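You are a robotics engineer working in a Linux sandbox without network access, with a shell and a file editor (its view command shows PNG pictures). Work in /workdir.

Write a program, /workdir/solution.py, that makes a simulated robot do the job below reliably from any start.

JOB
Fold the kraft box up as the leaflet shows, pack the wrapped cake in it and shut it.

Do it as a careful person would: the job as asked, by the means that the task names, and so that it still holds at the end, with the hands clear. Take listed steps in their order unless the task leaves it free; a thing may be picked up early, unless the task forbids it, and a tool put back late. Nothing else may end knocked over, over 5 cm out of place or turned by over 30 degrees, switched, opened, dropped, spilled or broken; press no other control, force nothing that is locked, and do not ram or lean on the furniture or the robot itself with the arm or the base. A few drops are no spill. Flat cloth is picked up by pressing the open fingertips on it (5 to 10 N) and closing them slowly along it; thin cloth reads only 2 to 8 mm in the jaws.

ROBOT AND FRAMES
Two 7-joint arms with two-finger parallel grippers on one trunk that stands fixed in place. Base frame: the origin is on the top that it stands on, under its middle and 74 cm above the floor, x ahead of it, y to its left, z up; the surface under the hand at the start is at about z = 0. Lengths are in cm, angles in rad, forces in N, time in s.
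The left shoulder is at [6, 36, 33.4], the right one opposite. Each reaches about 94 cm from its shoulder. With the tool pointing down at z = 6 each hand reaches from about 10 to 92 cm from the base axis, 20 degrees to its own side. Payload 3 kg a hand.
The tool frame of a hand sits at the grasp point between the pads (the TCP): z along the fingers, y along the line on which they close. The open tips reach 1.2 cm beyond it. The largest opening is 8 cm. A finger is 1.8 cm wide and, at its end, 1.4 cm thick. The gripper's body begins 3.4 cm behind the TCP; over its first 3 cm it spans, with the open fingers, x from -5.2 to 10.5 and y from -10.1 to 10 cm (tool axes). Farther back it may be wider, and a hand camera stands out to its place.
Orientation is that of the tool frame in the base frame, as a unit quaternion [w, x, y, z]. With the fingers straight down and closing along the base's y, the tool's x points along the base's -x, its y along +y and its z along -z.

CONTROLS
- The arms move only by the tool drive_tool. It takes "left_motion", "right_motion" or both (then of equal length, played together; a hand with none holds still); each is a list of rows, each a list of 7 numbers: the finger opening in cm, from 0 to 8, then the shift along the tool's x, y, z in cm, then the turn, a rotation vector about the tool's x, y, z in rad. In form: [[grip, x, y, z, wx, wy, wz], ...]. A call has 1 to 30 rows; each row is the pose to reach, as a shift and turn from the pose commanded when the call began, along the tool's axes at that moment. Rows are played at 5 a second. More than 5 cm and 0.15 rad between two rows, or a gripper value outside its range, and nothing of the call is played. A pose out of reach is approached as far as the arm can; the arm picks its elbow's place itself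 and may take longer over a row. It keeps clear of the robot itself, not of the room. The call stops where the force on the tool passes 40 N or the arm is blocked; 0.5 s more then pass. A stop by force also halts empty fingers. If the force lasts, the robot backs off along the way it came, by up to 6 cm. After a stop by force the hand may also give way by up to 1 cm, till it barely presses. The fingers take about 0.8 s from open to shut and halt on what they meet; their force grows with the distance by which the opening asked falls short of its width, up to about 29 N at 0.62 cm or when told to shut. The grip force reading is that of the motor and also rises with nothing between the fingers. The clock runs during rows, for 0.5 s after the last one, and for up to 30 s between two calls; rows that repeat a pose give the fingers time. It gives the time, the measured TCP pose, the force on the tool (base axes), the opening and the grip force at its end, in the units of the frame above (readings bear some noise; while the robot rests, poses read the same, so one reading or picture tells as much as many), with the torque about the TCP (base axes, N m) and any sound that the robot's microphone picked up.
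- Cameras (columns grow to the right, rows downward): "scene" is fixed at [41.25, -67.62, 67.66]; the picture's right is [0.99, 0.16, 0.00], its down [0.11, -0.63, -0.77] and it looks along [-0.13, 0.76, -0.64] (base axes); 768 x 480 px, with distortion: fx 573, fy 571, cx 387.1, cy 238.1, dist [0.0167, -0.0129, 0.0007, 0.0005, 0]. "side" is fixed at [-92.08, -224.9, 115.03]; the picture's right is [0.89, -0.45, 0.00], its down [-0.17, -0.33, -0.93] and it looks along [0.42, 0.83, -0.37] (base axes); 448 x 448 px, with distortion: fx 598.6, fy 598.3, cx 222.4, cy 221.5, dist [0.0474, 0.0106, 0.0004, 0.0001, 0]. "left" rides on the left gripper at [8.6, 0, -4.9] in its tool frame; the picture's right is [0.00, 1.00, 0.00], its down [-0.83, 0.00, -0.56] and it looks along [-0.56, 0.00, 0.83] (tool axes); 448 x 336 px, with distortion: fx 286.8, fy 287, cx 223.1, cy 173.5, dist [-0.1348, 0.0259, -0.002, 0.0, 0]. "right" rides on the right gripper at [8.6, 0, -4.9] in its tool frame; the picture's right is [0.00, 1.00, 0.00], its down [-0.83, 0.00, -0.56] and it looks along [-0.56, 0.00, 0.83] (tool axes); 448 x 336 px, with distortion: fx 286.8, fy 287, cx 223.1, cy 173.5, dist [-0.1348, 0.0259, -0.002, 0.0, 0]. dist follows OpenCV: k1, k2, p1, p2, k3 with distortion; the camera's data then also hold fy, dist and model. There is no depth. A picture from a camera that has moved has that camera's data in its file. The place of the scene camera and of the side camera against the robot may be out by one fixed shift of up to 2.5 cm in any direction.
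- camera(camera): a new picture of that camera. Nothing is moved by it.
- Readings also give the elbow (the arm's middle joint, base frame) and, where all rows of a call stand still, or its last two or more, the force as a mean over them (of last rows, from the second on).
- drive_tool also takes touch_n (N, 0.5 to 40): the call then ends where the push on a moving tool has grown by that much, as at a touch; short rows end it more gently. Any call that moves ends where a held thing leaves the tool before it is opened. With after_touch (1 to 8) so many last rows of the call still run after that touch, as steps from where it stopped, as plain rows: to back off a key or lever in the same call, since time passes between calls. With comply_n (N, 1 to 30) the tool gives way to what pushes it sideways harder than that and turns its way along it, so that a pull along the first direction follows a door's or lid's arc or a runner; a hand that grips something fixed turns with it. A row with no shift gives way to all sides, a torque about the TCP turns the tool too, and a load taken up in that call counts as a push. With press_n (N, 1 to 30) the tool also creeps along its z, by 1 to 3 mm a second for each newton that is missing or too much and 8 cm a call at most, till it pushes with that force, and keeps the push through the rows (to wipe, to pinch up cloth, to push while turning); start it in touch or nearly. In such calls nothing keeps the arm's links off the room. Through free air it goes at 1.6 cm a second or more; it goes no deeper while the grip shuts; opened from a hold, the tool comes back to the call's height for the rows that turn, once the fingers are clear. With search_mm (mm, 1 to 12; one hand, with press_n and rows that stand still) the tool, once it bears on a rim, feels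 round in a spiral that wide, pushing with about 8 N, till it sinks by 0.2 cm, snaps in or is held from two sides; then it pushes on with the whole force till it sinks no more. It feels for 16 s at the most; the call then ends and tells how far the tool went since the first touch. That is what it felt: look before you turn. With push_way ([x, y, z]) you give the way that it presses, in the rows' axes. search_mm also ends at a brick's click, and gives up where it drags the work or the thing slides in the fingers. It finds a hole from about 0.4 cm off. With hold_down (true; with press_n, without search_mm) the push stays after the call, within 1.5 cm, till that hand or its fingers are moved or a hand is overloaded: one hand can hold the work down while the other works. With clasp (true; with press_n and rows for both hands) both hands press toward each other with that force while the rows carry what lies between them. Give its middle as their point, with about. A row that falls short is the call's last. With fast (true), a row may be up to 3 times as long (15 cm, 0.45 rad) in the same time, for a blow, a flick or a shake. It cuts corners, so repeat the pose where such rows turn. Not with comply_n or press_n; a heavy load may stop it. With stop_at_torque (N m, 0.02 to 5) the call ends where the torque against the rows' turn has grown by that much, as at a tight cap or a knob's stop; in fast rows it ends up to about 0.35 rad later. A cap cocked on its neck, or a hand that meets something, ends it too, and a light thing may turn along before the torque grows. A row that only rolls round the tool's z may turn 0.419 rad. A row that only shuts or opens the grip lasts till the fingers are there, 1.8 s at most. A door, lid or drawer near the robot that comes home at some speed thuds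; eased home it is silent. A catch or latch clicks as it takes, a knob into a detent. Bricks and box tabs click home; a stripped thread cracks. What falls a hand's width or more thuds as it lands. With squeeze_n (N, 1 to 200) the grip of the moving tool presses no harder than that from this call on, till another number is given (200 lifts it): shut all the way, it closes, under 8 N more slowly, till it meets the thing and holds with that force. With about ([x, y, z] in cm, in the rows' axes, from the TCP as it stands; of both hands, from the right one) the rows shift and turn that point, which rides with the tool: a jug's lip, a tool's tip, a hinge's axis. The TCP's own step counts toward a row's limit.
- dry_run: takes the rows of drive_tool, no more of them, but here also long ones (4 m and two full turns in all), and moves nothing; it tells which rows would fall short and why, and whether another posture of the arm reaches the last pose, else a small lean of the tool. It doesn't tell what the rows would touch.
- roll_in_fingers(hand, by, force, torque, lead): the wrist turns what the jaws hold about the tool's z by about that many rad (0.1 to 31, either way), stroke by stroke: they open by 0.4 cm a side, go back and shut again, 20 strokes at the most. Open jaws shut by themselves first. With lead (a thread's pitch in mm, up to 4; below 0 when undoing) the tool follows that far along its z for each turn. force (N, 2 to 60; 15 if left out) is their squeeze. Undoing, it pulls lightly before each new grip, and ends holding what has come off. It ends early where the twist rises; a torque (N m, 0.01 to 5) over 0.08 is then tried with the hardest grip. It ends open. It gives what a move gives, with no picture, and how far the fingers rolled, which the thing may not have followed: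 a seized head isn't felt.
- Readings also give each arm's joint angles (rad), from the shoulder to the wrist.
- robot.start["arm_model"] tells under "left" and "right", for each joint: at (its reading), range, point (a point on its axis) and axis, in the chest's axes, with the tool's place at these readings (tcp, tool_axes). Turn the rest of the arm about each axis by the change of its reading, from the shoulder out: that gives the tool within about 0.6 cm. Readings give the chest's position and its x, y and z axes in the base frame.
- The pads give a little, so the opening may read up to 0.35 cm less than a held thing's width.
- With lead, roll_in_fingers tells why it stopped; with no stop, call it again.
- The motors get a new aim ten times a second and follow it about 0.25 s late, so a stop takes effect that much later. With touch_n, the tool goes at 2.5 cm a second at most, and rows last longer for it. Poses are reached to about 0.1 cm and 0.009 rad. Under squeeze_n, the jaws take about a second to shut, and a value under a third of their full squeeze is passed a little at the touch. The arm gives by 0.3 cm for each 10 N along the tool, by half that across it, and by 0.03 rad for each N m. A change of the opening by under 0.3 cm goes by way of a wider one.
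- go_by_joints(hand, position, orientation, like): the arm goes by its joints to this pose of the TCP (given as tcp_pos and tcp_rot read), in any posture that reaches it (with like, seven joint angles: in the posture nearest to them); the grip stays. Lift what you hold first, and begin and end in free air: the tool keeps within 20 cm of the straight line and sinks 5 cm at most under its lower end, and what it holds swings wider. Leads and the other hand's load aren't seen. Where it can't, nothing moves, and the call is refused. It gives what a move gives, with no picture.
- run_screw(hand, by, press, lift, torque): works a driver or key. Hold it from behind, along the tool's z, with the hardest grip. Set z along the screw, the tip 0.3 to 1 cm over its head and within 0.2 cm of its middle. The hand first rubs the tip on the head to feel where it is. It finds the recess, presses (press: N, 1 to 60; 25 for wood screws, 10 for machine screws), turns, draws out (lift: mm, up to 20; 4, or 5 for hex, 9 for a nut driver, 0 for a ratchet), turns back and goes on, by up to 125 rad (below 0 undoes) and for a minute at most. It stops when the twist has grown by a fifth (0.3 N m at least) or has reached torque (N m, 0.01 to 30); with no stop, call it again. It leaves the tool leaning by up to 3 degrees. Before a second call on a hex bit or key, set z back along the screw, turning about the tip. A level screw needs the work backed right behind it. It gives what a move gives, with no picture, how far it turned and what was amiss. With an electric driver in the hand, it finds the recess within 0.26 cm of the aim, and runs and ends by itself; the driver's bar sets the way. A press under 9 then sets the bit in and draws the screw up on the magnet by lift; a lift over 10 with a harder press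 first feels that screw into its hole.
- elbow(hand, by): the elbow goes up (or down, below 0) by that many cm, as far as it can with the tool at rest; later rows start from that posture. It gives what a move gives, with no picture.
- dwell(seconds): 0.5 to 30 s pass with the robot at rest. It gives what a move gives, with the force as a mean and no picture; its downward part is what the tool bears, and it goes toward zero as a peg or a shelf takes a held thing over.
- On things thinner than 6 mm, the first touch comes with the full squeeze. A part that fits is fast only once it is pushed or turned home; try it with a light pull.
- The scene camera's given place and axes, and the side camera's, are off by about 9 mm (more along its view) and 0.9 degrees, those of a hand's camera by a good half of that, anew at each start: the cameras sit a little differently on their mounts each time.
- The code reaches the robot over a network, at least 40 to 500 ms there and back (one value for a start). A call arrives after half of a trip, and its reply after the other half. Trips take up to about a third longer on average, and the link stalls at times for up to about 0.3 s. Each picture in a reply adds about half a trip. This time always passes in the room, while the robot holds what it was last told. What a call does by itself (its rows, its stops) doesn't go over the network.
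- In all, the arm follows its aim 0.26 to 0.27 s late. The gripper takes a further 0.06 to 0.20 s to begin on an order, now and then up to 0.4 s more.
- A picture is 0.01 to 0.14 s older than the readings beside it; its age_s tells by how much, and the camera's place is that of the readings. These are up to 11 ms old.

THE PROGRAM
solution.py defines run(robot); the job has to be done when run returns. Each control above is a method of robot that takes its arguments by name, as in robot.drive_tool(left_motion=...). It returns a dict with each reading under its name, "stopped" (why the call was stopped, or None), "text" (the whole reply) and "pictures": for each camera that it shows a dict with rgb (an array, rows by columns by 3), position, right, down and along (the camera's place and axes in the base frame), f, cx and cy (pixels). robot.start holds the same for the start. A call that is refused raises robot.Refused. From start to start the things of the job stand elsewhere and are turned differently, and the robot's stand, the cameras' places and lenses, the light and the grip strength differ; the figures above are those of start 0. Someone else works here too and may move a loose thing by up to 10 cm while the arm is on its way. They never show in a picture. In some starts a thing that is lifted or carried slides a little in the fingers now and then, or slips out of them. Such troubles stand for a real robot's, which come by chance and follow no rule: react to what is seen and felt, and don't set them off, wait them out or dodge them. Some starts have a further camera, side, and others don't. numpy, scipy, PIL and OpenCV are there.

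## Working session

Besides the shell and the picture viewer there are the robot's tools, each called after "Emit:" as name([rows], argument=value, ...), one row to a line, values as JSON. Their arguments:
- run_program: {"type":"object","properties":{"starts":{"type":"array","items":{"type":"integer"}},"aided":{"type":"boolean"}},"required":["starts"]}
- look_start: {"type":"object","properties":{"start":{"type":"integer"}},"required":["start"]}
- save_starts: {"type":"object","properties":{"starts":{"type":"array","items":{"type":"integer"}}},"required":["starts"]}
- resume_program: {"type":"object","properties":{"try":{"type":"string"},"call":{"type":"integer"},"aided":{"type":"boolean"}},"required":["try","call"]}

Start 0 reads:
time_s: 0.0
left_tcp_pos: [55.55, 34.0, 29.71]
left_tcp_rot: [0.0, 0.0, 1.0, 0.0]
left_contact_force: [-0.1, -1.0, 0.5]
left_torque: [0.01, -0.02, 0.02]
left_gripper_width: 7.96
left_grip_force: 0.0
left_joint angles: [0.035, -0.113, 0.005, 2.297, 0.0, 0.958, 0.04]
left_elbow: [10.49, 35.93, 65.58]
right_tcp_pos: [58.24, -7.57, 24.21]
right_tcp_rot: [0.0, 0.0, 1.0, 0.0]
right_contact_force: [0.5, 0.5, 0.4]
right_torque: [-0.02, -0.03, -0.02]
right_gripper_width: 8.01
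right_grip_force: 0.1
right_joint angles: [0.433, 0.236, 0.068, 2.002, -0.021, 0.904, 0.513]
right_elbow: [19.64, -29.2, 62.51]
chest position: [0.0, -0.0, 33.4]
chest axes: [[1.0, 0.0, 0.0], [0.0, 1.0, 0.0], [0.0, 0.0, 1.0]]
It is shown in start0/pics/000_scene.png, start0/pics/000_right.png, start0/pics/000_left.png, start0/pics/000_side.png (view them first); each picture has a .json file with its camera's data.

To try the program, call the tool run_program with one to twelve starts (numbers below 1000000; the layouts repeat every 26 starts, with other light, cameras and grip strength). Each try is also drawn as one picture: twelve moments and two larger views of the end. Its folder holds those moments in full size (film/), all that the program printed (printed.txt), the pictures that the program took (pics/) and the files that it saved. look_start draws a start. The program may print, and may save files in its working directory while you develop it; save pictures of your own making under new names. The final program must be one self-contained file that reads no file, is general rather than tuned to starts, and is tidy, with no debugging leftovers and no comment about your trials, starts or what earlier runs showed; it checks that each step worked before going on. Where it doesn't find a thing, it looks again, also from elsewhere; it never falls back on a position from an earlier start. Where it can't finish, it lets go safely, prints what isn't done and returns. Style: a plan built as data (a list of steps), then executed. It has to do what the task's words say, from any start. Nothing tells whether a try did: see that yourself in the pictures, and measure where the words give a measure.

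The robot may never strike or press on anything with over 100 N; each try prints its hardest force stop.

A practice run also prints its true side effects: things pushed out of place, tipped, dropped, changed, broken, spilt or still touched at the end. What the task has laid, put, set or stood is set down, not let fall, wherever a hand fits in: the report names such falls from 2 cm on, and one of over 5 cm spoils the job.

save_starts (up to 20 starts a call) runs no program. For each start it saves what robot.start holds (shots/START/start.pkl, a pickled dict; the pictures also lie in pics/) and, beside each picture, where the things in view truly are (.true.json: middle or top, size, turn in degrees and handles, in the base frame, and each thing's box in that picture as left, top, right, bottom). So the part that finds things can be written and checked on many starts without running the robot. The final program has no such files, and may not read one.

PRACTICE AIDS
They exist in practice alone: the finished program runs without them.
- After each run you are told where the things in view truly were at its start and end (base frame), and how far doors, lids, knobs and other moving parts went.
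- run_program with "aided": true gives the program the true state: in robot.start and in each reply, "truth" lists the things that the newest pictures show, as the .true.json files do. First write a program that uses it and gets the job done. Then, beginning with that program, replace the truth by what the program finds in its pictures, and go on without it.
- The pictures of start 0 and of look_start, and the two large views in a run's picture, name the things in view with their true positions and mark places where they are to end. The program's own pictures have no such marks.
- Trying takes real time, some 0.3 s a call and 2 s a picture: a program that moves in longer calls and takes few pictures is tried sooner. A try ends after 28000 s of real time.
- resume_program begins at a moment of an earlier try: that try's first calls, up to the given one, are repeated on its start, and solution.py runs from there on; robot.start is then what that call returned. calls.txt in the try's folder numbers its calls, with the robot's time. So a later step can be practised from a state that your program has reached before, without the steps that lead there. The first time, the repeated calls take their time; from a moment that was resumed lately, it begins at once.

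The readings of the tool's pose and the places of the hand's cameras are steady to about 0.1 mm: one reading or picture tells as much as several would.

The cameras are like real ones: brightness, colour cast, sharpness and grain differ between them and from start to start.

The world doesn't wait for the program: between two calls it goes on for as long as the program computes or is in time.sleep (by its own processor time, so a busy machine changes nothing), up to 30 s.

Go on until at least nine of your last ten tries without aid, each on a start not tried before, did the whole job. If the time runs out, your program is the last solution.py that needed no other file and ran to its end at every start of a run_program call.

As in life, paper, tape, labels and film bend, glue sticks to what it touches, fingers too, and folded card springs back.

```bash
cd /workdir; ls -laR . | head -60; for f in start0/pics/*.json; do echo $f; cat $f; echo; done; nproc; free -g; python3 -V
```

```text
.:
total 16
drwxr-xr-x  4 agent agent 4096 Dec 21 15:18 .
drwxr-xr-x 22 root  root  4096 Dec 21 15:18 ..
drwxr-xr-x  2 agent agent 4096 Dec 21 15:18 pics
drwxr-xr-x  3 agent agent 4096 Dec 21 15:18 start0

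./pics:
total 8
drwxr-xr-x 2 agent agent 4096 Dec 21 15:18 .
drwxr-xr-x 4 agent agent 4096 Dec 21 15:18 ..

./start0:
total 12
drwxr-xr-x 3 agent agent 4096 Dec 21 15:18 .
drwxr-xr-x 4 agent agent 4096 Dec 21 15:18 ..
drwxr-xr-x 2 agent agent 4096 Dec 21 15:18 pics

./start0/pics:
total 1092
drwxr-xr-x 2 agent agent   4096 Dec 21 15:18 .
drwxr-xr-x 3 agent agent   4096 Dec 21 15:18 ..
-rw-r--r-- 1 agent agent    269 Jan  1  1970 000_left.json
-rw-r--r-- 1 agent agent 172277 Jan  1  1970 000_left.png
-rw-r--r-- 1 agent agent    268 Jan  1  1970 000_right.json
-rw-r--r-- 1 agent agent 168965 Jan  1  1970 000_right.png
-rw-r--r-- 1 agent agent    273 Jan  1  1970 000_scene.json
-rw-r--r-- 1 agent agent 436570 Jan  1  1970 000_scene.png
-rw-r--r-- 1 agent agent    272 Jan  1  1970 000_side.json
-rw-r--r-- 1 agent agent 303519 Jan  1  1970 000_side.png
start0/pics/000_left.json
{"position": [47.03, 34.03, 34.64], "right": [-0.0006, 1.0, -0.0007], "down": [0.8276, 0.0009, 0.5613], "along": [0.5613, -0.0002, -0.8276], "f": 286.8, "cx": 223.1, "cy": 173.5, "fy": 287.0, "dist": [-0.1348, 0.0259, -0.002, 0.0, 0], "model": "radial", "age_s": 0.017}
start0/pics/000_right.json
{"position": [49.61, -7.52, 29.08], "right": [-0.0005, 1.0, -0.001], "down": [0.8275, 0.0009, 0.5615], "along": [0.5615, -0.0006, -0.8275], "f": 286.8, "cx": 223.1, "cy": 173.5, "fy": 287.0, "dist": [-0.1348, 0.0259, -0.002, 0.0, 0], "model": "radial", "age_s": 0.041}
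start0/pics/000_scene.json
{"position": [41.25, -67.62, 67.66], "right": [0.9864, 0.1643, 0.0], "down": [0.1053, -0.6325, -0.7674], "along": [-0.1261, 0.7569, -0.6412], "f": 573.0, "cx": 387.1, "cy": 238.1, "fy": 571.0, "dist": [0.0167, -0.0129, 0.0007, 0.0005, 0], "model": "radial", "age_s": 0.089}
start0/pics/000_side.json
{"position": [-92.08, -224.9, 115.03], "right": [0.8933, -0.4495, 0.0], "down": [-0.1651, -0.3282, -0.9301], "along": [0.418, 0.8308, -0.3674], "f": 598.6, "cx": 222.4, "cy": 221.5, "fy": 598.3, "dist": [0.0474, 0.0106, 0.0004, 0.0001, 0], "model": "radial", "age_s": 0.1}
2
               total        used        free      shared  buff/cache   available
Mem:               3           0           3           0           0           3
Swap:              0           0           0
Python 3.13.15
```

View /workdir/start0/pics/000_scene.png

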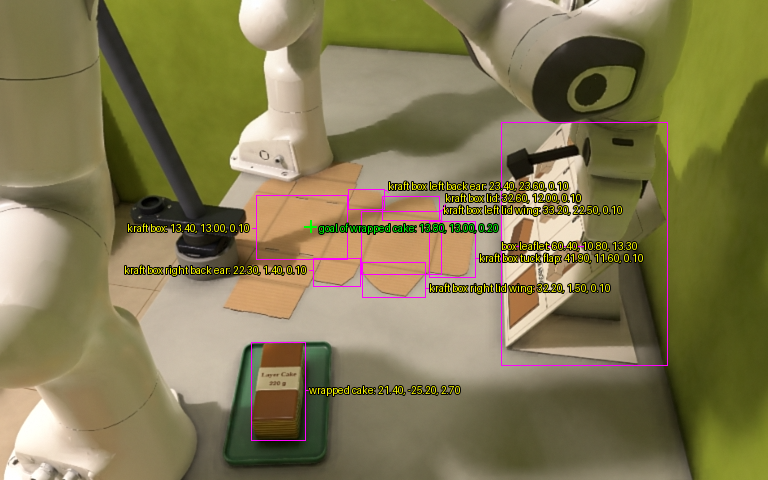

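View /workdir/start0/pics/000_right.png

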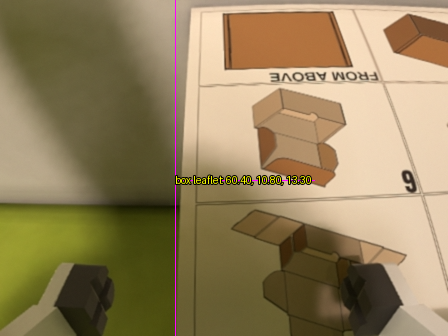

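View /workdir/start0/pics/000_left.png

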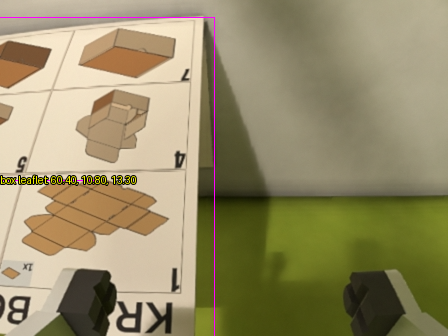

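View /workdir/start0/pics/000_side.png

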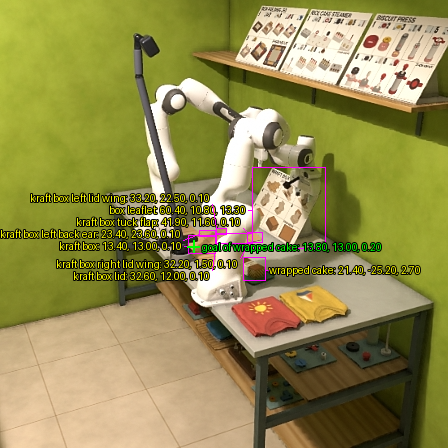

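Emit:
save_starts(starts=[0,1,2,3,4,5,6,7,8,9,10,11,12,13,14,15,16,17,18,19])

```text
shots/0: start.pkl, pics/000_scene.true.json, pics/000_right.true.json, pics/000_left.true.json, pics/000_side.true.json
shots/1: start.pkl, pics/000_scene.true.json, pics/000_right.true.json, pics/000_left.true.json, pics/000_side.true.json
shots/2: start.pkl, pics/000_scene.true.json, pics/000_right.true.json, pics/000_left.true.json, pics/000_side.true.json
shots/3: start.pkl, pics/000_scene.true.json, pics/000_right.true.json, pics/000_left.true.json, pics/000_side.true.json
shots/4: start.pkl, pics/000_scene.true.json, pics/000_right.true.json, pics/000_left.true.json, pics/000_side.true.json
shots/5: start.pkl, pics/000_scene.true.json, pics/000_right.true.json, pics/000_left.true.json, pics/000_side.true.json
shots/6: start.pkl, pics/000_scene.true.json, pics/000_right.true.json, pics/000_left.true.json, pics/000_side.true.json
shots/7: start.pkl, pics/000_scene.true.json, pics/000_right.true.json, pics/000_left.true.json, pics/000_side.true.json
shots/8: start.pkl, pics/000_scene.true.json, pics/000_right.true.json, pics/000_left.true.json, pics/000_side.true.json
shots/9: start.pkl, pics/000_scene.true.json, pics/000_right.true.json, pics/000_left.true.json, pics/000_side.true.json
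shots/10: start.pkl, pics/000_scene.true.json, pics/000_right.true.json, pics/000_left.true.json, pics/000_side.true.json
shots/11: start.pkl, pics/000_scene.true.json, pics/000_right.true.json, pics/000_left.true.json, pics/000_side.true.json
shots/12: start.pkl, pics/000_scene.true.json, pics/000_right.true.json, pics/000_left.true.json, pics/000_side.true.json
shots/13: start.pkl, pics/000_scene.true.json, pics/000_right.true.json, pics/000_left.true.json, pics/000_side.true.json
shots/14: start.pkl, pics/000_scene.true.json, pics/000_right.true.json, pics/000_left.true.json, pics/000_side.true.json
shots/15: start.pkl, pics/000_scene.true.json, pics/000_right.true.json, pics/000_left.true.json, pics/000_side.true.json
shots/16: start.pkl, pics/000_scene.true.json, pics/000_right.true.json, pics/000_left.true.json, pics/000_side.true.json
shots/17: start.pkl, pics/000_scene.true.json, pics/000_right.true.json, pics/000_left.true.json, pics/000_side.true.json
shots/18: start.pkl, pics/000_scene.true.json, pics/000_right.true.json, pics/000_left.true.json, pics/000_side.true.json
shots/19: start.pkl, pics/000_scene.true.json, pics/000_right.true.json, pics/000_left.true.json, pics/000_side.true.json
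```

Emit:
save_starts(starts=[20,21,22,23,24,25])

```text
shots/20: start.pkl, pics/000_scene.true.json, pics/000_right.true.json, pics/000_left.true.json, pics/000_side.true.json
shots/21: start.pkl, pics/000_scene.true.json, pics/000_right.true.json, pics/000_left.true.json, pics/000_side.true.json
shots/22: start.pkl, pics/000_scene.true.json, pics/000_right.true.json, pics/000_left.true.json, pics/000_side.true.json
shots/23: start.pkl, pics/000_scene.true.json, pics/000_right.true.json, pics/000_left.true.json, pics/000_side.true.json
shots/24: start.pkl, pics/000_scene.true.json, pics/000_right.true.json, pics/000_left.true.json, pics/000_side.true.json
shots/25: start.pkl, pics/000_scene.true.json, pics/000_right.true.json, pics/000_left.true.json, pics/000_side.true.json
```

```bash
cd /workdir; ls -R shots/0; cat shots/0/pics/000_scene.true.json; echo; python3 -c "
import pickle
d=pickle.load(open('shots/0/start.pkl','rb'))
for k,v in d.items():
    if k=='pictures':
        for c,p in v.items(): print(c,{a:(b if a!='rgb' else b.shape) for a,b in p.items()})
    else: print(k,v)
"; pip list 2>/dev/null
```

```text
shots/0:
pics
start.pkl

shots/0/pics:
000_left.json
000_left.png
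000_left.true.json
000_right.json
000_right.png
000_right.true.json
000_scene.json
000_scene.png
000_scene.true.json
000_side.json
000_side.png
000_side.true.json
{"time_s": 0.0, "things": [{"name": "kraft box", "centre": [13.4, 13.0, 0.1], "size": [17.1, 12.2, 0.2], "yaw": -93.0, "tilt": 0, "foot_top_z": [0.0, 0.2], "box": [256, 195, 347, 259]}, {"name": "wrapped cake", "centre": [21.4, -25.2, 2.7], "size": [5.6, 12.5, 4.6], "yaw": 12.0, "tilt": 0, "foot_top_z": [0.4, 5.0], "box": [251, 342, 305, 440]}, {"name": "kraft box inside", "top": [13.8, 13.0, 0.2], "size": [13.2, 9.6], "yaw": -93.0}, {"name": "box leaflet", "centre": [60.4, 10.8, 13.3], "size": [42.0, 19.3, 26.5], "yaw": -88.0, "tilt": 0, "foot_top_z": [0.0, 26.5], "box": [501, 122, 667, 365]}, {"name": "kraft box tuck flap", "centre": [41.9, 11.6, 0.1], "handles": [[44.4, 11.5, 0.1]], "moves": "turns", "axis": [-0.05, -1.0, 0.0], "pivot": [38.6, 11.7, 0.1], "now": -0.0, "shut_open": [90.0, 0.0], "box": [429, 221, 475, 277]}, {"name": "kraft box right lid wing", "centre": [32.2, 1.5, 0.1], "handles": [[33.2, -1.4, 0.1]], "moves": "turns", "axis": [-1.0, 0.05, 0.0], "pivot": [32.2, 4.3, 0.1], "now": 0.0, "shut_open": [90.0, 0.0], "box": [362, 262, 425, 297]}, {"name": "kraft box left lid wing", "centre": [33.2, 22.5, 0.1], "handles": [[34.6, 25.3, 0.1]], "moves": "turns", "axis": [1.0, -0.05, 0.0], "pivot": [32.9, 19.8, 0.1], "now": 0.0, "shut_open": [90.0, 0.0], "box": [382, 196, 439, 220]}, {"name": "kraft box lid", "centre": [32.6, 12.0, 0.1], "moves": "turns", "axis": [-0.05, -1.0, 0.0], "pivot": [26.6, 12.3, 0.1], "now": -0.0, "shut_open": [90.0, 0.0], "box": [361, 211, 441, 274]}, {"name": "kraft box right back ear", "centre": [22.3, 1.4, 0.1], "handles": [[21.8, -0.7, 0.1]], "moves": "turns", "axis": [-1.0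, 0.05, 0.0], "pivot": [22.7, 4.2, 0.1], "now": 0.0, "shut_open": [90.0, 0.0], "box": [313, 258, 360, 286]}, {"name": "kraft box left back ear", "centre": [23.4, 23.6, 0.1], "handles": [[23.1, 25.8, 0.1]], "moves": "turns", "axis": [1.0, -0.05, 0.0], "pivot": [23.5, 20.8, 0.1], "now": 0.0, "shut_open": [90.0, 0.0], "box": [348, 189, 384, 209]}]}
stopped None
text time_s: 0.0
left_tcp_pos: [55.55, 34.0, 29.71]
left_tcp_rot: [0.0, 0.0, 1.0, 0.0]
left_contact_force: [-0.1, -1.0, 0.5]
left_torque: [0.01, -0.02, 0.02]
left_gripper_width: 7.96
left_grip_force: 0.0
left_joint angles: [0.035, -0.113, 0.005, 2.297, 0.0, 0.958, 0.04]
left_elbow: [10.49, 35.93, 65.58]
right_tcp_pos: [58.24, -7.57, 24.21]
right_tcp_rot: [0.0, 0.0, 1.0, 0.0]
right_contact_force: [0.5, 0.5, 0.4]
right_torque: [-0.02, -0.03, -0.02]
right_gripper_width: 8.01
right_grip_force: 0.1
right_joint angles: [0.433, 0.236, 0.068, 2.002, -0.021, 0.904, 0.513]
right_elbow: [19.64, -29.2, 62.51]
chest position: [0.0, -0.0, 33.4]
chest axes: [[1.0, 0.0, 0.0], [0.0, 1.0, 0.0], [0.0, 0.0, 1.0]]
time_s 0.0
left_tcp_pos [55.55, 34.0, 29.71]
left_tcp_rot [0.0, 0.0, 1.0, 0.0]
left_contact_force [-0.1, -1.0, 0.5]
left_torque [0.01, -0.02, 0.02]
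left_gripper_width 7.96
left_grip_force 0.0
left_joint angles [0.035, -0.113, 0.005, 2.297, 0.0, 0.958, 0.04]
left_elbow [10.49, 35.93, 65.58]
right_tcp_pos [58.24, -7.57, 24.21]
right_tcp_rot [0.0, 0.0, 1.0, 0.0]
right_contact_force [0.5, 0.5, 0.4]
right_torque [-0.02, -0.03, -0.02]
right_gripper_width 8.01
right_grip_force 0.1
right_joint angles [0.433, 0.236, 0.068, 2.002, -0.021, 0.904, 0.513]
right_elbow [19.64, -29.2, 62.51]
chest position [0.0, -0.0, 33.4]
chest axes [[1.0, 0.0, 0.0], [0.0, 1.0, 0.0], [0.0, 0.0, 1.0]]
scene {'position': array([ 41.25, -67.62,  67.66]), 'right': array([0.9864, 0.1643, 0.    ]), 'down': array([ 0.1053, -0.6325, -0.7674]), 'along': array([-0.1261,  0.7569, -0.6412]), 'f': 573.0, 'cx': 387.1, 'cy': 238.1, 'fy': 571.0, 'dist': array([ 0.0167, -0.0129,  0.0007,  0.0005,  0.    ]), 'model': 'radial', 'age_s': 0.089, 'rgb': (480, 768, 3)}
right {'position': array([49.61, -7.52, 29.08]), 'right': array([-5.e-04,  1.e+00, -1.e-03]), 'down': array([0.8275, 0.0009, 0.5615]), 'along': array([ 5.615e-01, -6.000e-04, -8.275e-01]), 'f': 286.8, 'cx': 223.1, 'cy': 173.5, 'fy': 287.0, 'dist': array([-0.1348,  0.0259, -0.002 ,  0.    ,  0.    ]), 'model': 'radial', 'age_s': 0.041, 'rgb': (336, 448, 3)}
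left {'position': array([47.03, 34.03, 34.64]), 'right': array([-6.e-04,  1.e+00, -7.e-04]), 'down': array([0.8276, 0.0009, 0.5613]), 'along': array([ 5.613e-01, -2.000e-04, -8.276e-01]), 'f': 286.8, 'cx': 223.1, 'cy': 173.5, 'fy': 287.0, 'dist': array([-0.1348,  0.0259, -0.002 ,  0.    ,  0.    ]), 'model': 'radial', 'age_s': 0.017, 'rgb': (336, 448, 3)}
side {'position': array([ -92.08, -224.9 ,  115.03]), 'right': array([ 0.8933, -0.4495,  0.    ]), 'down': array([-0.1651, -0.3282, -0.9301]), 'along': array([ 0.418 ,  0.8308, -0.3674]), 'f': 598.6, 'cx': 222.4, 'cy': 221.5, 'fy': 598.3, 'dist': array([0.0474, 0.0106, 0.0004, 0.0001, 0.    ]), 'model': 'radial', 'age_s': 0.1, 'rgb': (448, 448, 3)}
arm_model {'left': {'at': [0.03508, -0.1138, 0.00541, 2.29668, 0.0007, 0.95853, 0.03997], 'range': [[-2.86234, 2.86234], [-1.72788, 1.72788], [-2.86234, 2.86234], [0.10472, 3.03687], [-2.86234, 2.86234], [-0.57596, 3.12414], [-3.64774, 2.07694]], 'point': [[6.0, 36.0, 0.0], [6.0, 36.0, 0.0], [2.42, 36.13, 31.4], [10.61, 35.79, 32.34], [46.74, 34.34, 17.02], [46.74, 34.34, 17.02], [55.54, 33.99, 6.32]], 'axis': [[0.0, 0.0, -1.0], [0.0351, 0.9994, 0.0], [0.1134, -0.004, -0.9935], [0.0404, 0.9992, 0.0006], [-0.8177, 0.0327, 0.5747], [0.04, 0.9992, 0.0], [0.0, 0.0, 1.0]], 'slides': [False, False, False, False, False, False, False], 'tcp': [55.54, 33.99, -3.68], 'tool_axes': [[-1.0, 0.0, 0.0], [0.0, 1.0, 0.0], [0.0, 0.0, -1.0]]}, 'right': {'at': [0.43319, 0.23632, 0.06842, 2.00259, -0.02059, 0.90321, 0.5126], 'range': [[-2.86234, 2.86234], [-1.72788, 1.72788], [-2.86234, 2.86234], [0.10472, 3.03687], [-2.86234, 2.86234], [-0.57596, 3.12414], [-3.64774, 2.07694]], 'point': [[6.0, -36.0, 0.0], [6.0, -36.0, 0.0], [12.71, -32.89, 30.73], [19.74, -29.02, 28.8], [50.56, -11.88, 11.51],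 [50.56, -11.88, 11.51], [58.23, -7.57, 0.81]], 'axis': [[0.0, 0.0, 1.0], [-0.4198, 0.9076, 0.0], [0.2125, 0.0983, 0.9722], [-0.4791, 0.8776, 0.016], [0.6846, 0.385, -0.6189], [-0.4903, 0.8716, -0.0002], [0.0002, -0.0001, -1.0]], 'slides': [False, False, False, False, False, False, False], 'tcp': [58.23, -7.57, -9.19], 'tool_axes': [[-1.0, 0.0002, -0.0002], [0.0002, 1.0, -0.0001], [0.0002, -0.0001, -1.0]]}}
```

```bash
cd /workdir; cat > summ.py <<'E'
import json,pickle,numpy as np
from PIL import Image
ims=[]
for s in range(26):
    d=pickle.load(open(f'shots/{s}/start.pkl','rb'))
    t={}
    for c in d['pictures']:
        for x in json.load(open(f'shots/{s}/pics/000_{c}.true.json'))['things']: t[x['name']]=x
    print(s,list(d['pictures']),d['left_tcp_pos'],d['right_tcp_pos'],d['chest position'],d['arm_model']['left']['point'][0],d['pictures']['scene']['position'])
    for n in t:
        if n in('kraft box','wrapped cake','box leaflet','kraft box inside') or 'kraft' not in n:
            x=t[n];print('    ',n,x.get('centre',x.get('top')),x.get('size'),x.get('yaw'))
    ims.append(Image.fromarray(d['pictures']['scene']['rgb']))
for k in range(0,26,6):
    W=Image.new('RGB',(768*2,480*3))
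    for i,im in enumerate(ims[k:k+6]): W.paste(im,(i%2*768,i//2*480))
    W.save(f'/tmp/sheet{k//6}.png')
E
python3 summ.py
```

```text
0 ['scene', 'right', 'left', 'side'] [55.55, 34.0, 29.71] [58.24, -7.57, 24.21] [0.0, -0.0, 33.4] [6.0, 36.0, 0.0] [ 41.25 -67.62  67.66]
     kraft box [13.4, 13.0, 0.1] [17.1, 12.2, 0.2] -93.0
     wrapped cake [21.4, -25.2, 2.7] [5.6, 12.5, 4.6] 12.0
     kraft box inside [13.8, 13.0, 0.2] [13.2, 9.6] -93.0
     box leaflet [60.4, 10.8, 13.3] [42.0, 19.3, 26.5] -88.0
1 ['scene', 'right', 'left', 'side'] [48.53, -0.83, 32.57] [6.9, -77.97, 33.39] [0.01, -0.0, 33.39] [6.0, 36.0, 0.0] [-14.77  30.36  65.26]
     kraft box [18.3, -20.4, 0.1] [17.1, 12.2, 0.2] -99.0
     wrapped cake [15.3, -58.3, 2.7] [5.6, 12.5, 4.6] 89.0
     kraft box inside [18.7, -20.4, 0.2] [13.2, 9.6] -99.0
     box leaflet [57.8, -8.9, 13.3] [42.0, 19.3, 26.5] -77.0
     red t-shirt [9.0, -89.3, 1.1] None None
     cake tray [15.3, -58.3, 0.6] [13.0, 19.0, 1.2] 89.0
     yellow t-shirt [30.0, -89.3, 1.1] None None
2 ['scene', 'right', 'left', 'side'] [56.32, -11.36, 27.54] [39.7, -48.63, 30.82] [0.01, -0.02, 33.4] [6.0, 36.0, 0.0] [ 82.69  99.8  111.81]
     kraft box [11.3, -17.8, 0.1] [17.1, 12.2, 0.2] 115.0
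     wrapped cake [11.5, 18.1, 2.7] [5.6, 12.5, 4.6] 95.0
     kraft box inside [10.9, -18.0, 0.2] [13.2, 9.6] 115.0
3 ['scene', 'right', 'left', 'side'] [54.74, 11.76, 24.5] [58.21, -38.35, 27.26] [0.01, -0.0, 33.41] [6.0, 36.0, 0.0] [42.67 54.14 84.37]
     kraft box [13.9, 5.8, 0.1] [17.1, 12.2, 0.2] -97.0
     wrapped cake [24.5, -24.1, 2.7] [5.6, 12.5, 4.6] -86.0
     kraft box inside [14.3, 5.8, 0.2] [13.2, 9.6] -97.0
     box leaflet [60.0, 5.9, 13.3] [42.0, 19.3, 26.5] -81.0
     yellow t-shirt [30.0, -59.3, 1.1] None None
4 ['scene', 'right', 'left', 'side'] [56.02, -9.71, 31.36] [39.36, -54.43, 29.64] [0.0, 0.01, 33.42] [6.0, 36.0, 0.0] [50.1  52.65 60.57]
     kraft box [13.6, -17.1, 0.1] [17.1, 12.2, 0.2] 62.0
     wrapped cake [6.4, 18.5, 2.7] [5.6, 12.5, 4.6] 79.0
     kraft box inside [13.3, -16.9, 0.2] [13.2, 9.6] 62.0
5 ['scene', 'right', 'left', 'side'] [6.89, 77.97, 32.06] [62.2, 6.55, 26.68] [0.01, 0.01, 33.39] [6.0, 36.0, 0.0] [ 60.3  -39.09  63.36]
     kraft box [13.3, 17.0, 0.1] [17.1, 12.2, 0.2] 72.0
     wrapped cake [15.7, 59.2, 2.7] [5.6, 12.5, 4.6] -117.0
     kraft box inside [12.9, 17.2, 0.2] [13.2, 9.6] 72.0
     red t-shirt [16.0, 84.3, 1.1] None None
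     yellow t-shirt [-5.0, 84.3, 1.1] None None
     cake tray [15.7, 59.2, 0.6] [13.0, 19.0, 1.2] -117.0
6 ['scene', 'right', 'left', 'side'] [6.88, 77.97, 30.97] [55.36, 8.43, 33.78] [0.01, -0.02, 33.41] [6.0, 36.0, 0.0] [ 20.55 -18.87  90.9 ]
     kraft box [9.5, 19.4, 0.1] [17.1, 12.2, 0.2] 60.0
     wrapped cake [12.0, 62.5, 2.7] [5.6, 12.5, 4.6] -174.0
     kraft box inside [9.2, 19.6, 0.2] [13.2, 9.6] 60.0
     cake tray [12.0, 62.5, 0.6] [13.0, 19.0, 1.2] -174.0
     red t-shirt [16.0, 94.3, 1.1] None None
     yellow t-shirt [-5.0, 94.3, 1.1] None None
7 ['scene', 'right', 'left', 'side'] [54.88, -11.08, 31.36] [34.76, -49.21, 31.34] [-0.02, -0.0, 33.39] [6.0, 36.0, 0.0] [48.1  45.02 73.53]
     kraft box [10.7, -17.4, 0.1] [17.1, 12.2, 0.2] 100.0
     wrapped cake [19.2, 17.6, 2.7] [5.6, 12.5, 4.6] -173.0
     kraft box inside [10.3, -17.5, 0.2] [13.2, 9.6] 100.0
8 ['scene', 'right', 'left', 'side'] [6.87, 77.99, 33.44] [50.65, 8.71, 27.13] [0.01, -0.01, 33.4] [6.0, 36.0, 0.0] [ 52.19 -28.21  62.92]
     kraft box [18.6, 23.5, 0.1] [17.1, 12.2, 0.2] 94.0
     wrapped cake [8.6, 69.0, 2.7] [5.6, 12.5, 4.6] -117.0
     kraft box inside [18.2, 23.5, 0.2] [13.2, 9.6] 94.0
     cake tray [8.6, 69.0, 0.6] [13.0, 19.0, 1.2] -117.0
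     yellow t-shirt [0.0, 99.3, 1.1] None None
     red t-shirt [21.0, 99.3, 1.1] None None
9 ['scene', 'right', 'left', 'side'] [49.25, 26.66, 26.79] [54.41, -22.88, 27.41] [-0.01, -0.0, 33.41] [6.0, 36.0, 0.0] [ 33.1  -65.65  64.87]
     kraft box [18.1, 8.8, 0.1] [17.1, 12.2, 0.2] -59.0
     wrapped cake [21.5, -27.0, 2.7] [5.6, 12.5, 4.6] -89.0
     kraft box inside [18.4, 9.1, 0.2] [13.2, 9.6] -59.0
     box leaflet [59.7, 2.7, 13.3] [42.0, 19.3, 26.5] -99.0
     cake tray [21.5, -27.0, 0.6] [13.0, 19.0, 1.2] -89.0
10 ['scene', 'right', 'left', 'side'] [60.45, -1.59, 29.61] [38.12, -39.33, 24.57] [-0.01, -0.0, 33.41] [6.0, 36.0, 0.0] [77.53 76.04 90.1 ]
     kraft box [9.9, -14.8, 0.1] [17.1, 12.2, 0.2] 87.0
     wrapped cake [0.3, 20.0, 2.7] [5.6, 12.5, 4.6] -116.0
     kraft box inside [9.5, -14.7, 0.2] [13.2, 9.6] 87.0
11 ['scene', 'right', 'left', 'side'] [55.75, -6.55, 33.3] [37.99, -54.41, 25.39] [0.0, 0.01, 33.4] [6.0, 36.0, 0.0] [74.58 46.62 46.36]
     kraft box [8.7, -18.4, 0.1] [17.1, 12.2, 0.2] 98.0
     wrapped cake [13.9, 19.2, 2.7] [5.6, 12.5, 4.6] -124.0
     kraft box inside [8.3, -18.4, 0.2] [13.2, 9.6] 98.0
12 ['scene', 'right', 'left', 'side'] [6.9, 77.98, 33.62] [58.75, 6.68, 28.78] [-0.01, 0.0, 33.41] [6.0, 36.0, 0.0] [ 61.99 -33.42  61.19]
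     kraft box [12.6, 15.0, 0.1] [17.1, 12.2, 0.2] 104.0
     wrapped cake [18.3, 59.0, 2.7] [5.6, 12.5, 4.6] -164.0
     kraft box inside [12.2, 14.9, 0.2] [13.2, 9.6] 104.0
     yellow t-shirt [0.0, 89.3, 1.1] None None
     red t-shirt [21.0, 89.3, 1.1] None None
     cake tray [18.3, 59.0, 0.6] [13.0, 19.0, 1.2] -164.0
13 ['scene', 'right', 'left', 'side'] [55.19, -9.3, 23.44] [6.9, -77.95, 34.2] [0.0, 0.01, 33.4] [6.0, 36.0, 0.0] [-0.8  28.55 78.15]
     kraft box [13.1, -14.9, 0.1] [17.1, 12.2, 0.2] -96.0
     wrapped cake [20.2, -59.1, 2.7] [5.6, 12.5, 4.6] -130.0
     kraft box inside [13.5, -14.9, 0.2] [13.2, 9.6] -96.0
     box leaflet [57.1, -17.8, 13.3] [42.0, 19.3, 26.5] -106.0
     red t-shirt [9.0, -89.3, 1.1] None None
     cake tray [20.2, -59.1, 0.6] [13.0, 19.0, 1.2] -130.0
     yellow t-shirt [30.0, -89.3, 1.1] None None
14 ['scene', 'right', 'left', 'side'] [42.51, 54.41, 27.13] [48.47, 2.23, 31.77] [0.01, -0.01, 33.4] [6.0, 36.0, 0.0] [ 39.46 -51.38  72.38]
     kraft box [10.5, 17.8, 0.1] [17.1, 12.2, 0.2] -57.0
     wrapped cake [15.6, -18.3, 2.7] [5.6, 12.5, 4.6] 125.0
     kraft box inside [10.9, 18.0, 0.2] [13.2, 9.6] -57.0
     box leaflet [54.1, 15.6, 13.3] [42.0, 19.3, 26.5] -86.0
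15 ['scene', 'right', 'left', 'side'] [6.87, 77.97, 28.86] [48.41, 3.01, 30.08] [0.0, -0.02, 33.39] [6.0, 36.0, 0.0] [ 11.66 -20.27  87.89]
     kraft box [20.3, 26.8, 0.1] [17.1, 12.2, 0.2] 88.0
     wrapped cake [19.1, 66.3, 2.7] [5.6, 12.5, 4.6] -131.0
     kraft box inside [19.9, 26.8, 0.2] [13.2, 9.6] 88.0
     cake tray [19.1, 66.3, 0.6] [13.0, 19.0, 1.2] -131.0
     yellow t-shirt [0.0, 99.3, 1.1] None None
     red t-shirt [21.0, 99.3, 1.1] None None
16 ['scene', 'right', 'left', 'side'] [50.87, 37.42, 27.08] [68.07, -9.85, 24.77] [0.0, 0.01, 33.4] [6.0, 36.0, 0.0] [ 43.55 -85.2   37.21]
     kraft box [12.8, 15.9, 0.1] [17.1, 12.2, 0.2] -79.0
     wrapped cake [20.6, -29.4, 2.7] [5.6, 12.5, 4.6] 15.0
     kraft box inside [13.2, 15.9, 0.2] [13.2, 9.6] -79.0
     box leaflet [56.9, 21.4, 13.3] [42.0, 19.3, 26.5] -80.0
17 ['scene', 'right', 'left', 'side'] [65.73, -4.01, 23.69] [43.74, -50.85, 23.69] [-0.0, -0.01, 33.4] [6.0, 36.0, 0.0] [49.22 56.53 68.57]
     kraft box [7.9, -18.2, 0.1] [17.1, 12.2, 0.2] 51.0
     wrapped cake [20.0, 21.1, 2.7] [5.6, 12.5, 4.6] 172.0
     kraft box inside [7.6, -18.0, 0.2] [13.2, 9.6] 51.0
18 ['scene', 'right', 'left', 'side'] [47.87, 47.13, 27.28] [48.51, 1.32, 25.92] [-0.0, -0.0, 33.4] [6.0, 36.0, 0.0] [ 49.19 -63.73  71.  ]
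     kraft box [13.2, 18.0, 0.1] [17.1, 12.2, 0.2] -74.0
     wrapped cake [26.5, -28.6, 2.7] [5.6, 12.5, 4.6] -156.0
     kraft box inside [13.6, 18.1, 0.2] [13.2, 9.6] -74.0
     box leaflet [56.1, 7.7, 13.3] [42.0, 19.3, 26.5] -89.0
19 ['scene', 'right', 'left', 'side'] [48.46, 2.3, 30.95] [45.62, -49.33, 32.13] [-0.01, -0.02, 33.41] [6.0, 36.0, 0.0] [-24.99  65.63 114.13]
     kraft box [12.6, -16.9, 0.1] [17.1, 12.2, 0.2] 56.0
     wrapped cake [20.5, 22.7, 2.7] [5.6, 12.5, 4.6] 5.0
     kraft box inside [12.2, -16.7, 0.2] [13.2, 9.6] 56.0
20 ['scene', 'right', 'left', 'side'] [6.89, 77.98, 23.97] [66.03, 1.12, 30.41] [-0.01, 0.01, 33.42] [6.0, 36.0, 0.0] [  1.59 -39.15  77.62]
     kraft box [19.0, 20.9, 0.1] [17.1, 12.2, 0.2] 101.0
     wrapped cake [12.1, 62.0, 2.7] [5.6, 12.5, 4.6] 121.0
     kraft box inside [18.6, 20.8, 0.2] [13.2, 9.6] 101.0
     yellow t-shirt [0.0, 89.3, 1.1] None None
     cake tray [12.1, 62.0, 0.6] [13.0, 19.0, 1.2] 121.0
     red t-shirt [21.0, 89.3, 1.1] None None
21 ['scene', 'right', 'left', 'side'] [44.02, 43.61, 34.21] [61.55, -4.38, 27.94] [0.0, 0.0, 33.4] [6.0, 36.0, 0.0] [  35.88 -100.36   78.59]
     kraft box [16.6, 16.6, 0.1] [17.1, 12.2, 0.2] -82.0
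     wrapped cake [15.8, -23.0, 2.7] [5.6, 12.5, 4.6] 86.0
     kraft box inside [17.0, 16.7, 0.2] [13.2, 9.6] -82.0
     box leaflet [58.8, 9.3, 13.3] [42.0, 19.3, 26.5] -90.0
22 ['scene', 'right', 'left', 'side'] [6.9, 77.99, 25.22] [55.45, 7.63, 32.19] [0.0, 0.01, 33.41] [6.0, 36.0, 0.0] [  1.06 -20.59  90.51]
     kraft box [10.7, 18.4, 0.1] [17.1, 12.2, 0.2] 100.0
     wrapped cake [15.7, 58.2, 2.7] [5.6, 12.5, 4.6] -150.0
     kraft box inside [10.3, 18.3, 0.2] [13.2, 9.6] 100.0
     red t-shirt [16.0, 94.3, 1.1] None None
     yellow t-shirt [-5.0, 94.3, 1.1] None None
     cake tray [15.7, 58.2, 0.6] [13.0, 19.0, 1.2] -150.0
23 ['scene', 'right', 'left', 'side'] [59.33, -6.58, 25.49] [41.75, -52.55, 27.8] [-0.0, 0.0, 33.4] [6.0, 36.0, 0.0] [74.75 76.91 75.98]
     kraft box [12.8, -19.0, 0.1] [17.1, 12.2, 0.2] 109.0
     wrapped cake [5.7, 18.6, 2.7] [5.6, 12.5, 4.6] 64.0
     kraft box inside [12.4, -19.1, 0.2] [13.2, 9.6] 109.0
24 ['scene', 'right', 'left', 'side'] [39.62, 44.43, 28.62] [48.5, 1.19, 25.92] [-0.02, 0.01, 33.4] [6.0, 36.0, 0.0] [ -3.51 -12.36 102.53]
     kraft box [2.2, 19.7, 0.1] [17.1, 12.2, 0.2] -118.0
     wrapped cake [1.3, -17.2, 2.7] [5.6, 12.5, 4.6] 12.0
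     kraft box inside [2.5, 19.6, 0.2] [13.2, 9.6] -118.0
     box leaflet [46.6, 12.3, 13.3] [42.0, 19.3, 26.5] -86.0
25 ['scene', 'right', 'left', 'side'] [6.88, 77.99, 32.17] [63.71, 6.49, 27.3] [-0.01, -0.0, 33.39] [6.0, 36.0, 0.0] [ 95.4  113.39 101.09]
     kraft box [14.1, 18.3, 0.1] [17.1, 12.2, 0.2] 113.0
     wrapped cake [12.8, 64.7, 2.7] [5.6, 12.5, 4.6] 161.0
     kraft box inside [13.7, 18.2, 0.2] [13.2, 9.6] 113.0
     cake tray [12.8, 64.7, 0.6] [13.0, 19.0, 1.2] 161.0
     red t-shirt [16.0, 94.3, 1.1] None None
     yellow t-shirt [-5.0, 94.3, 1.1] None None
```

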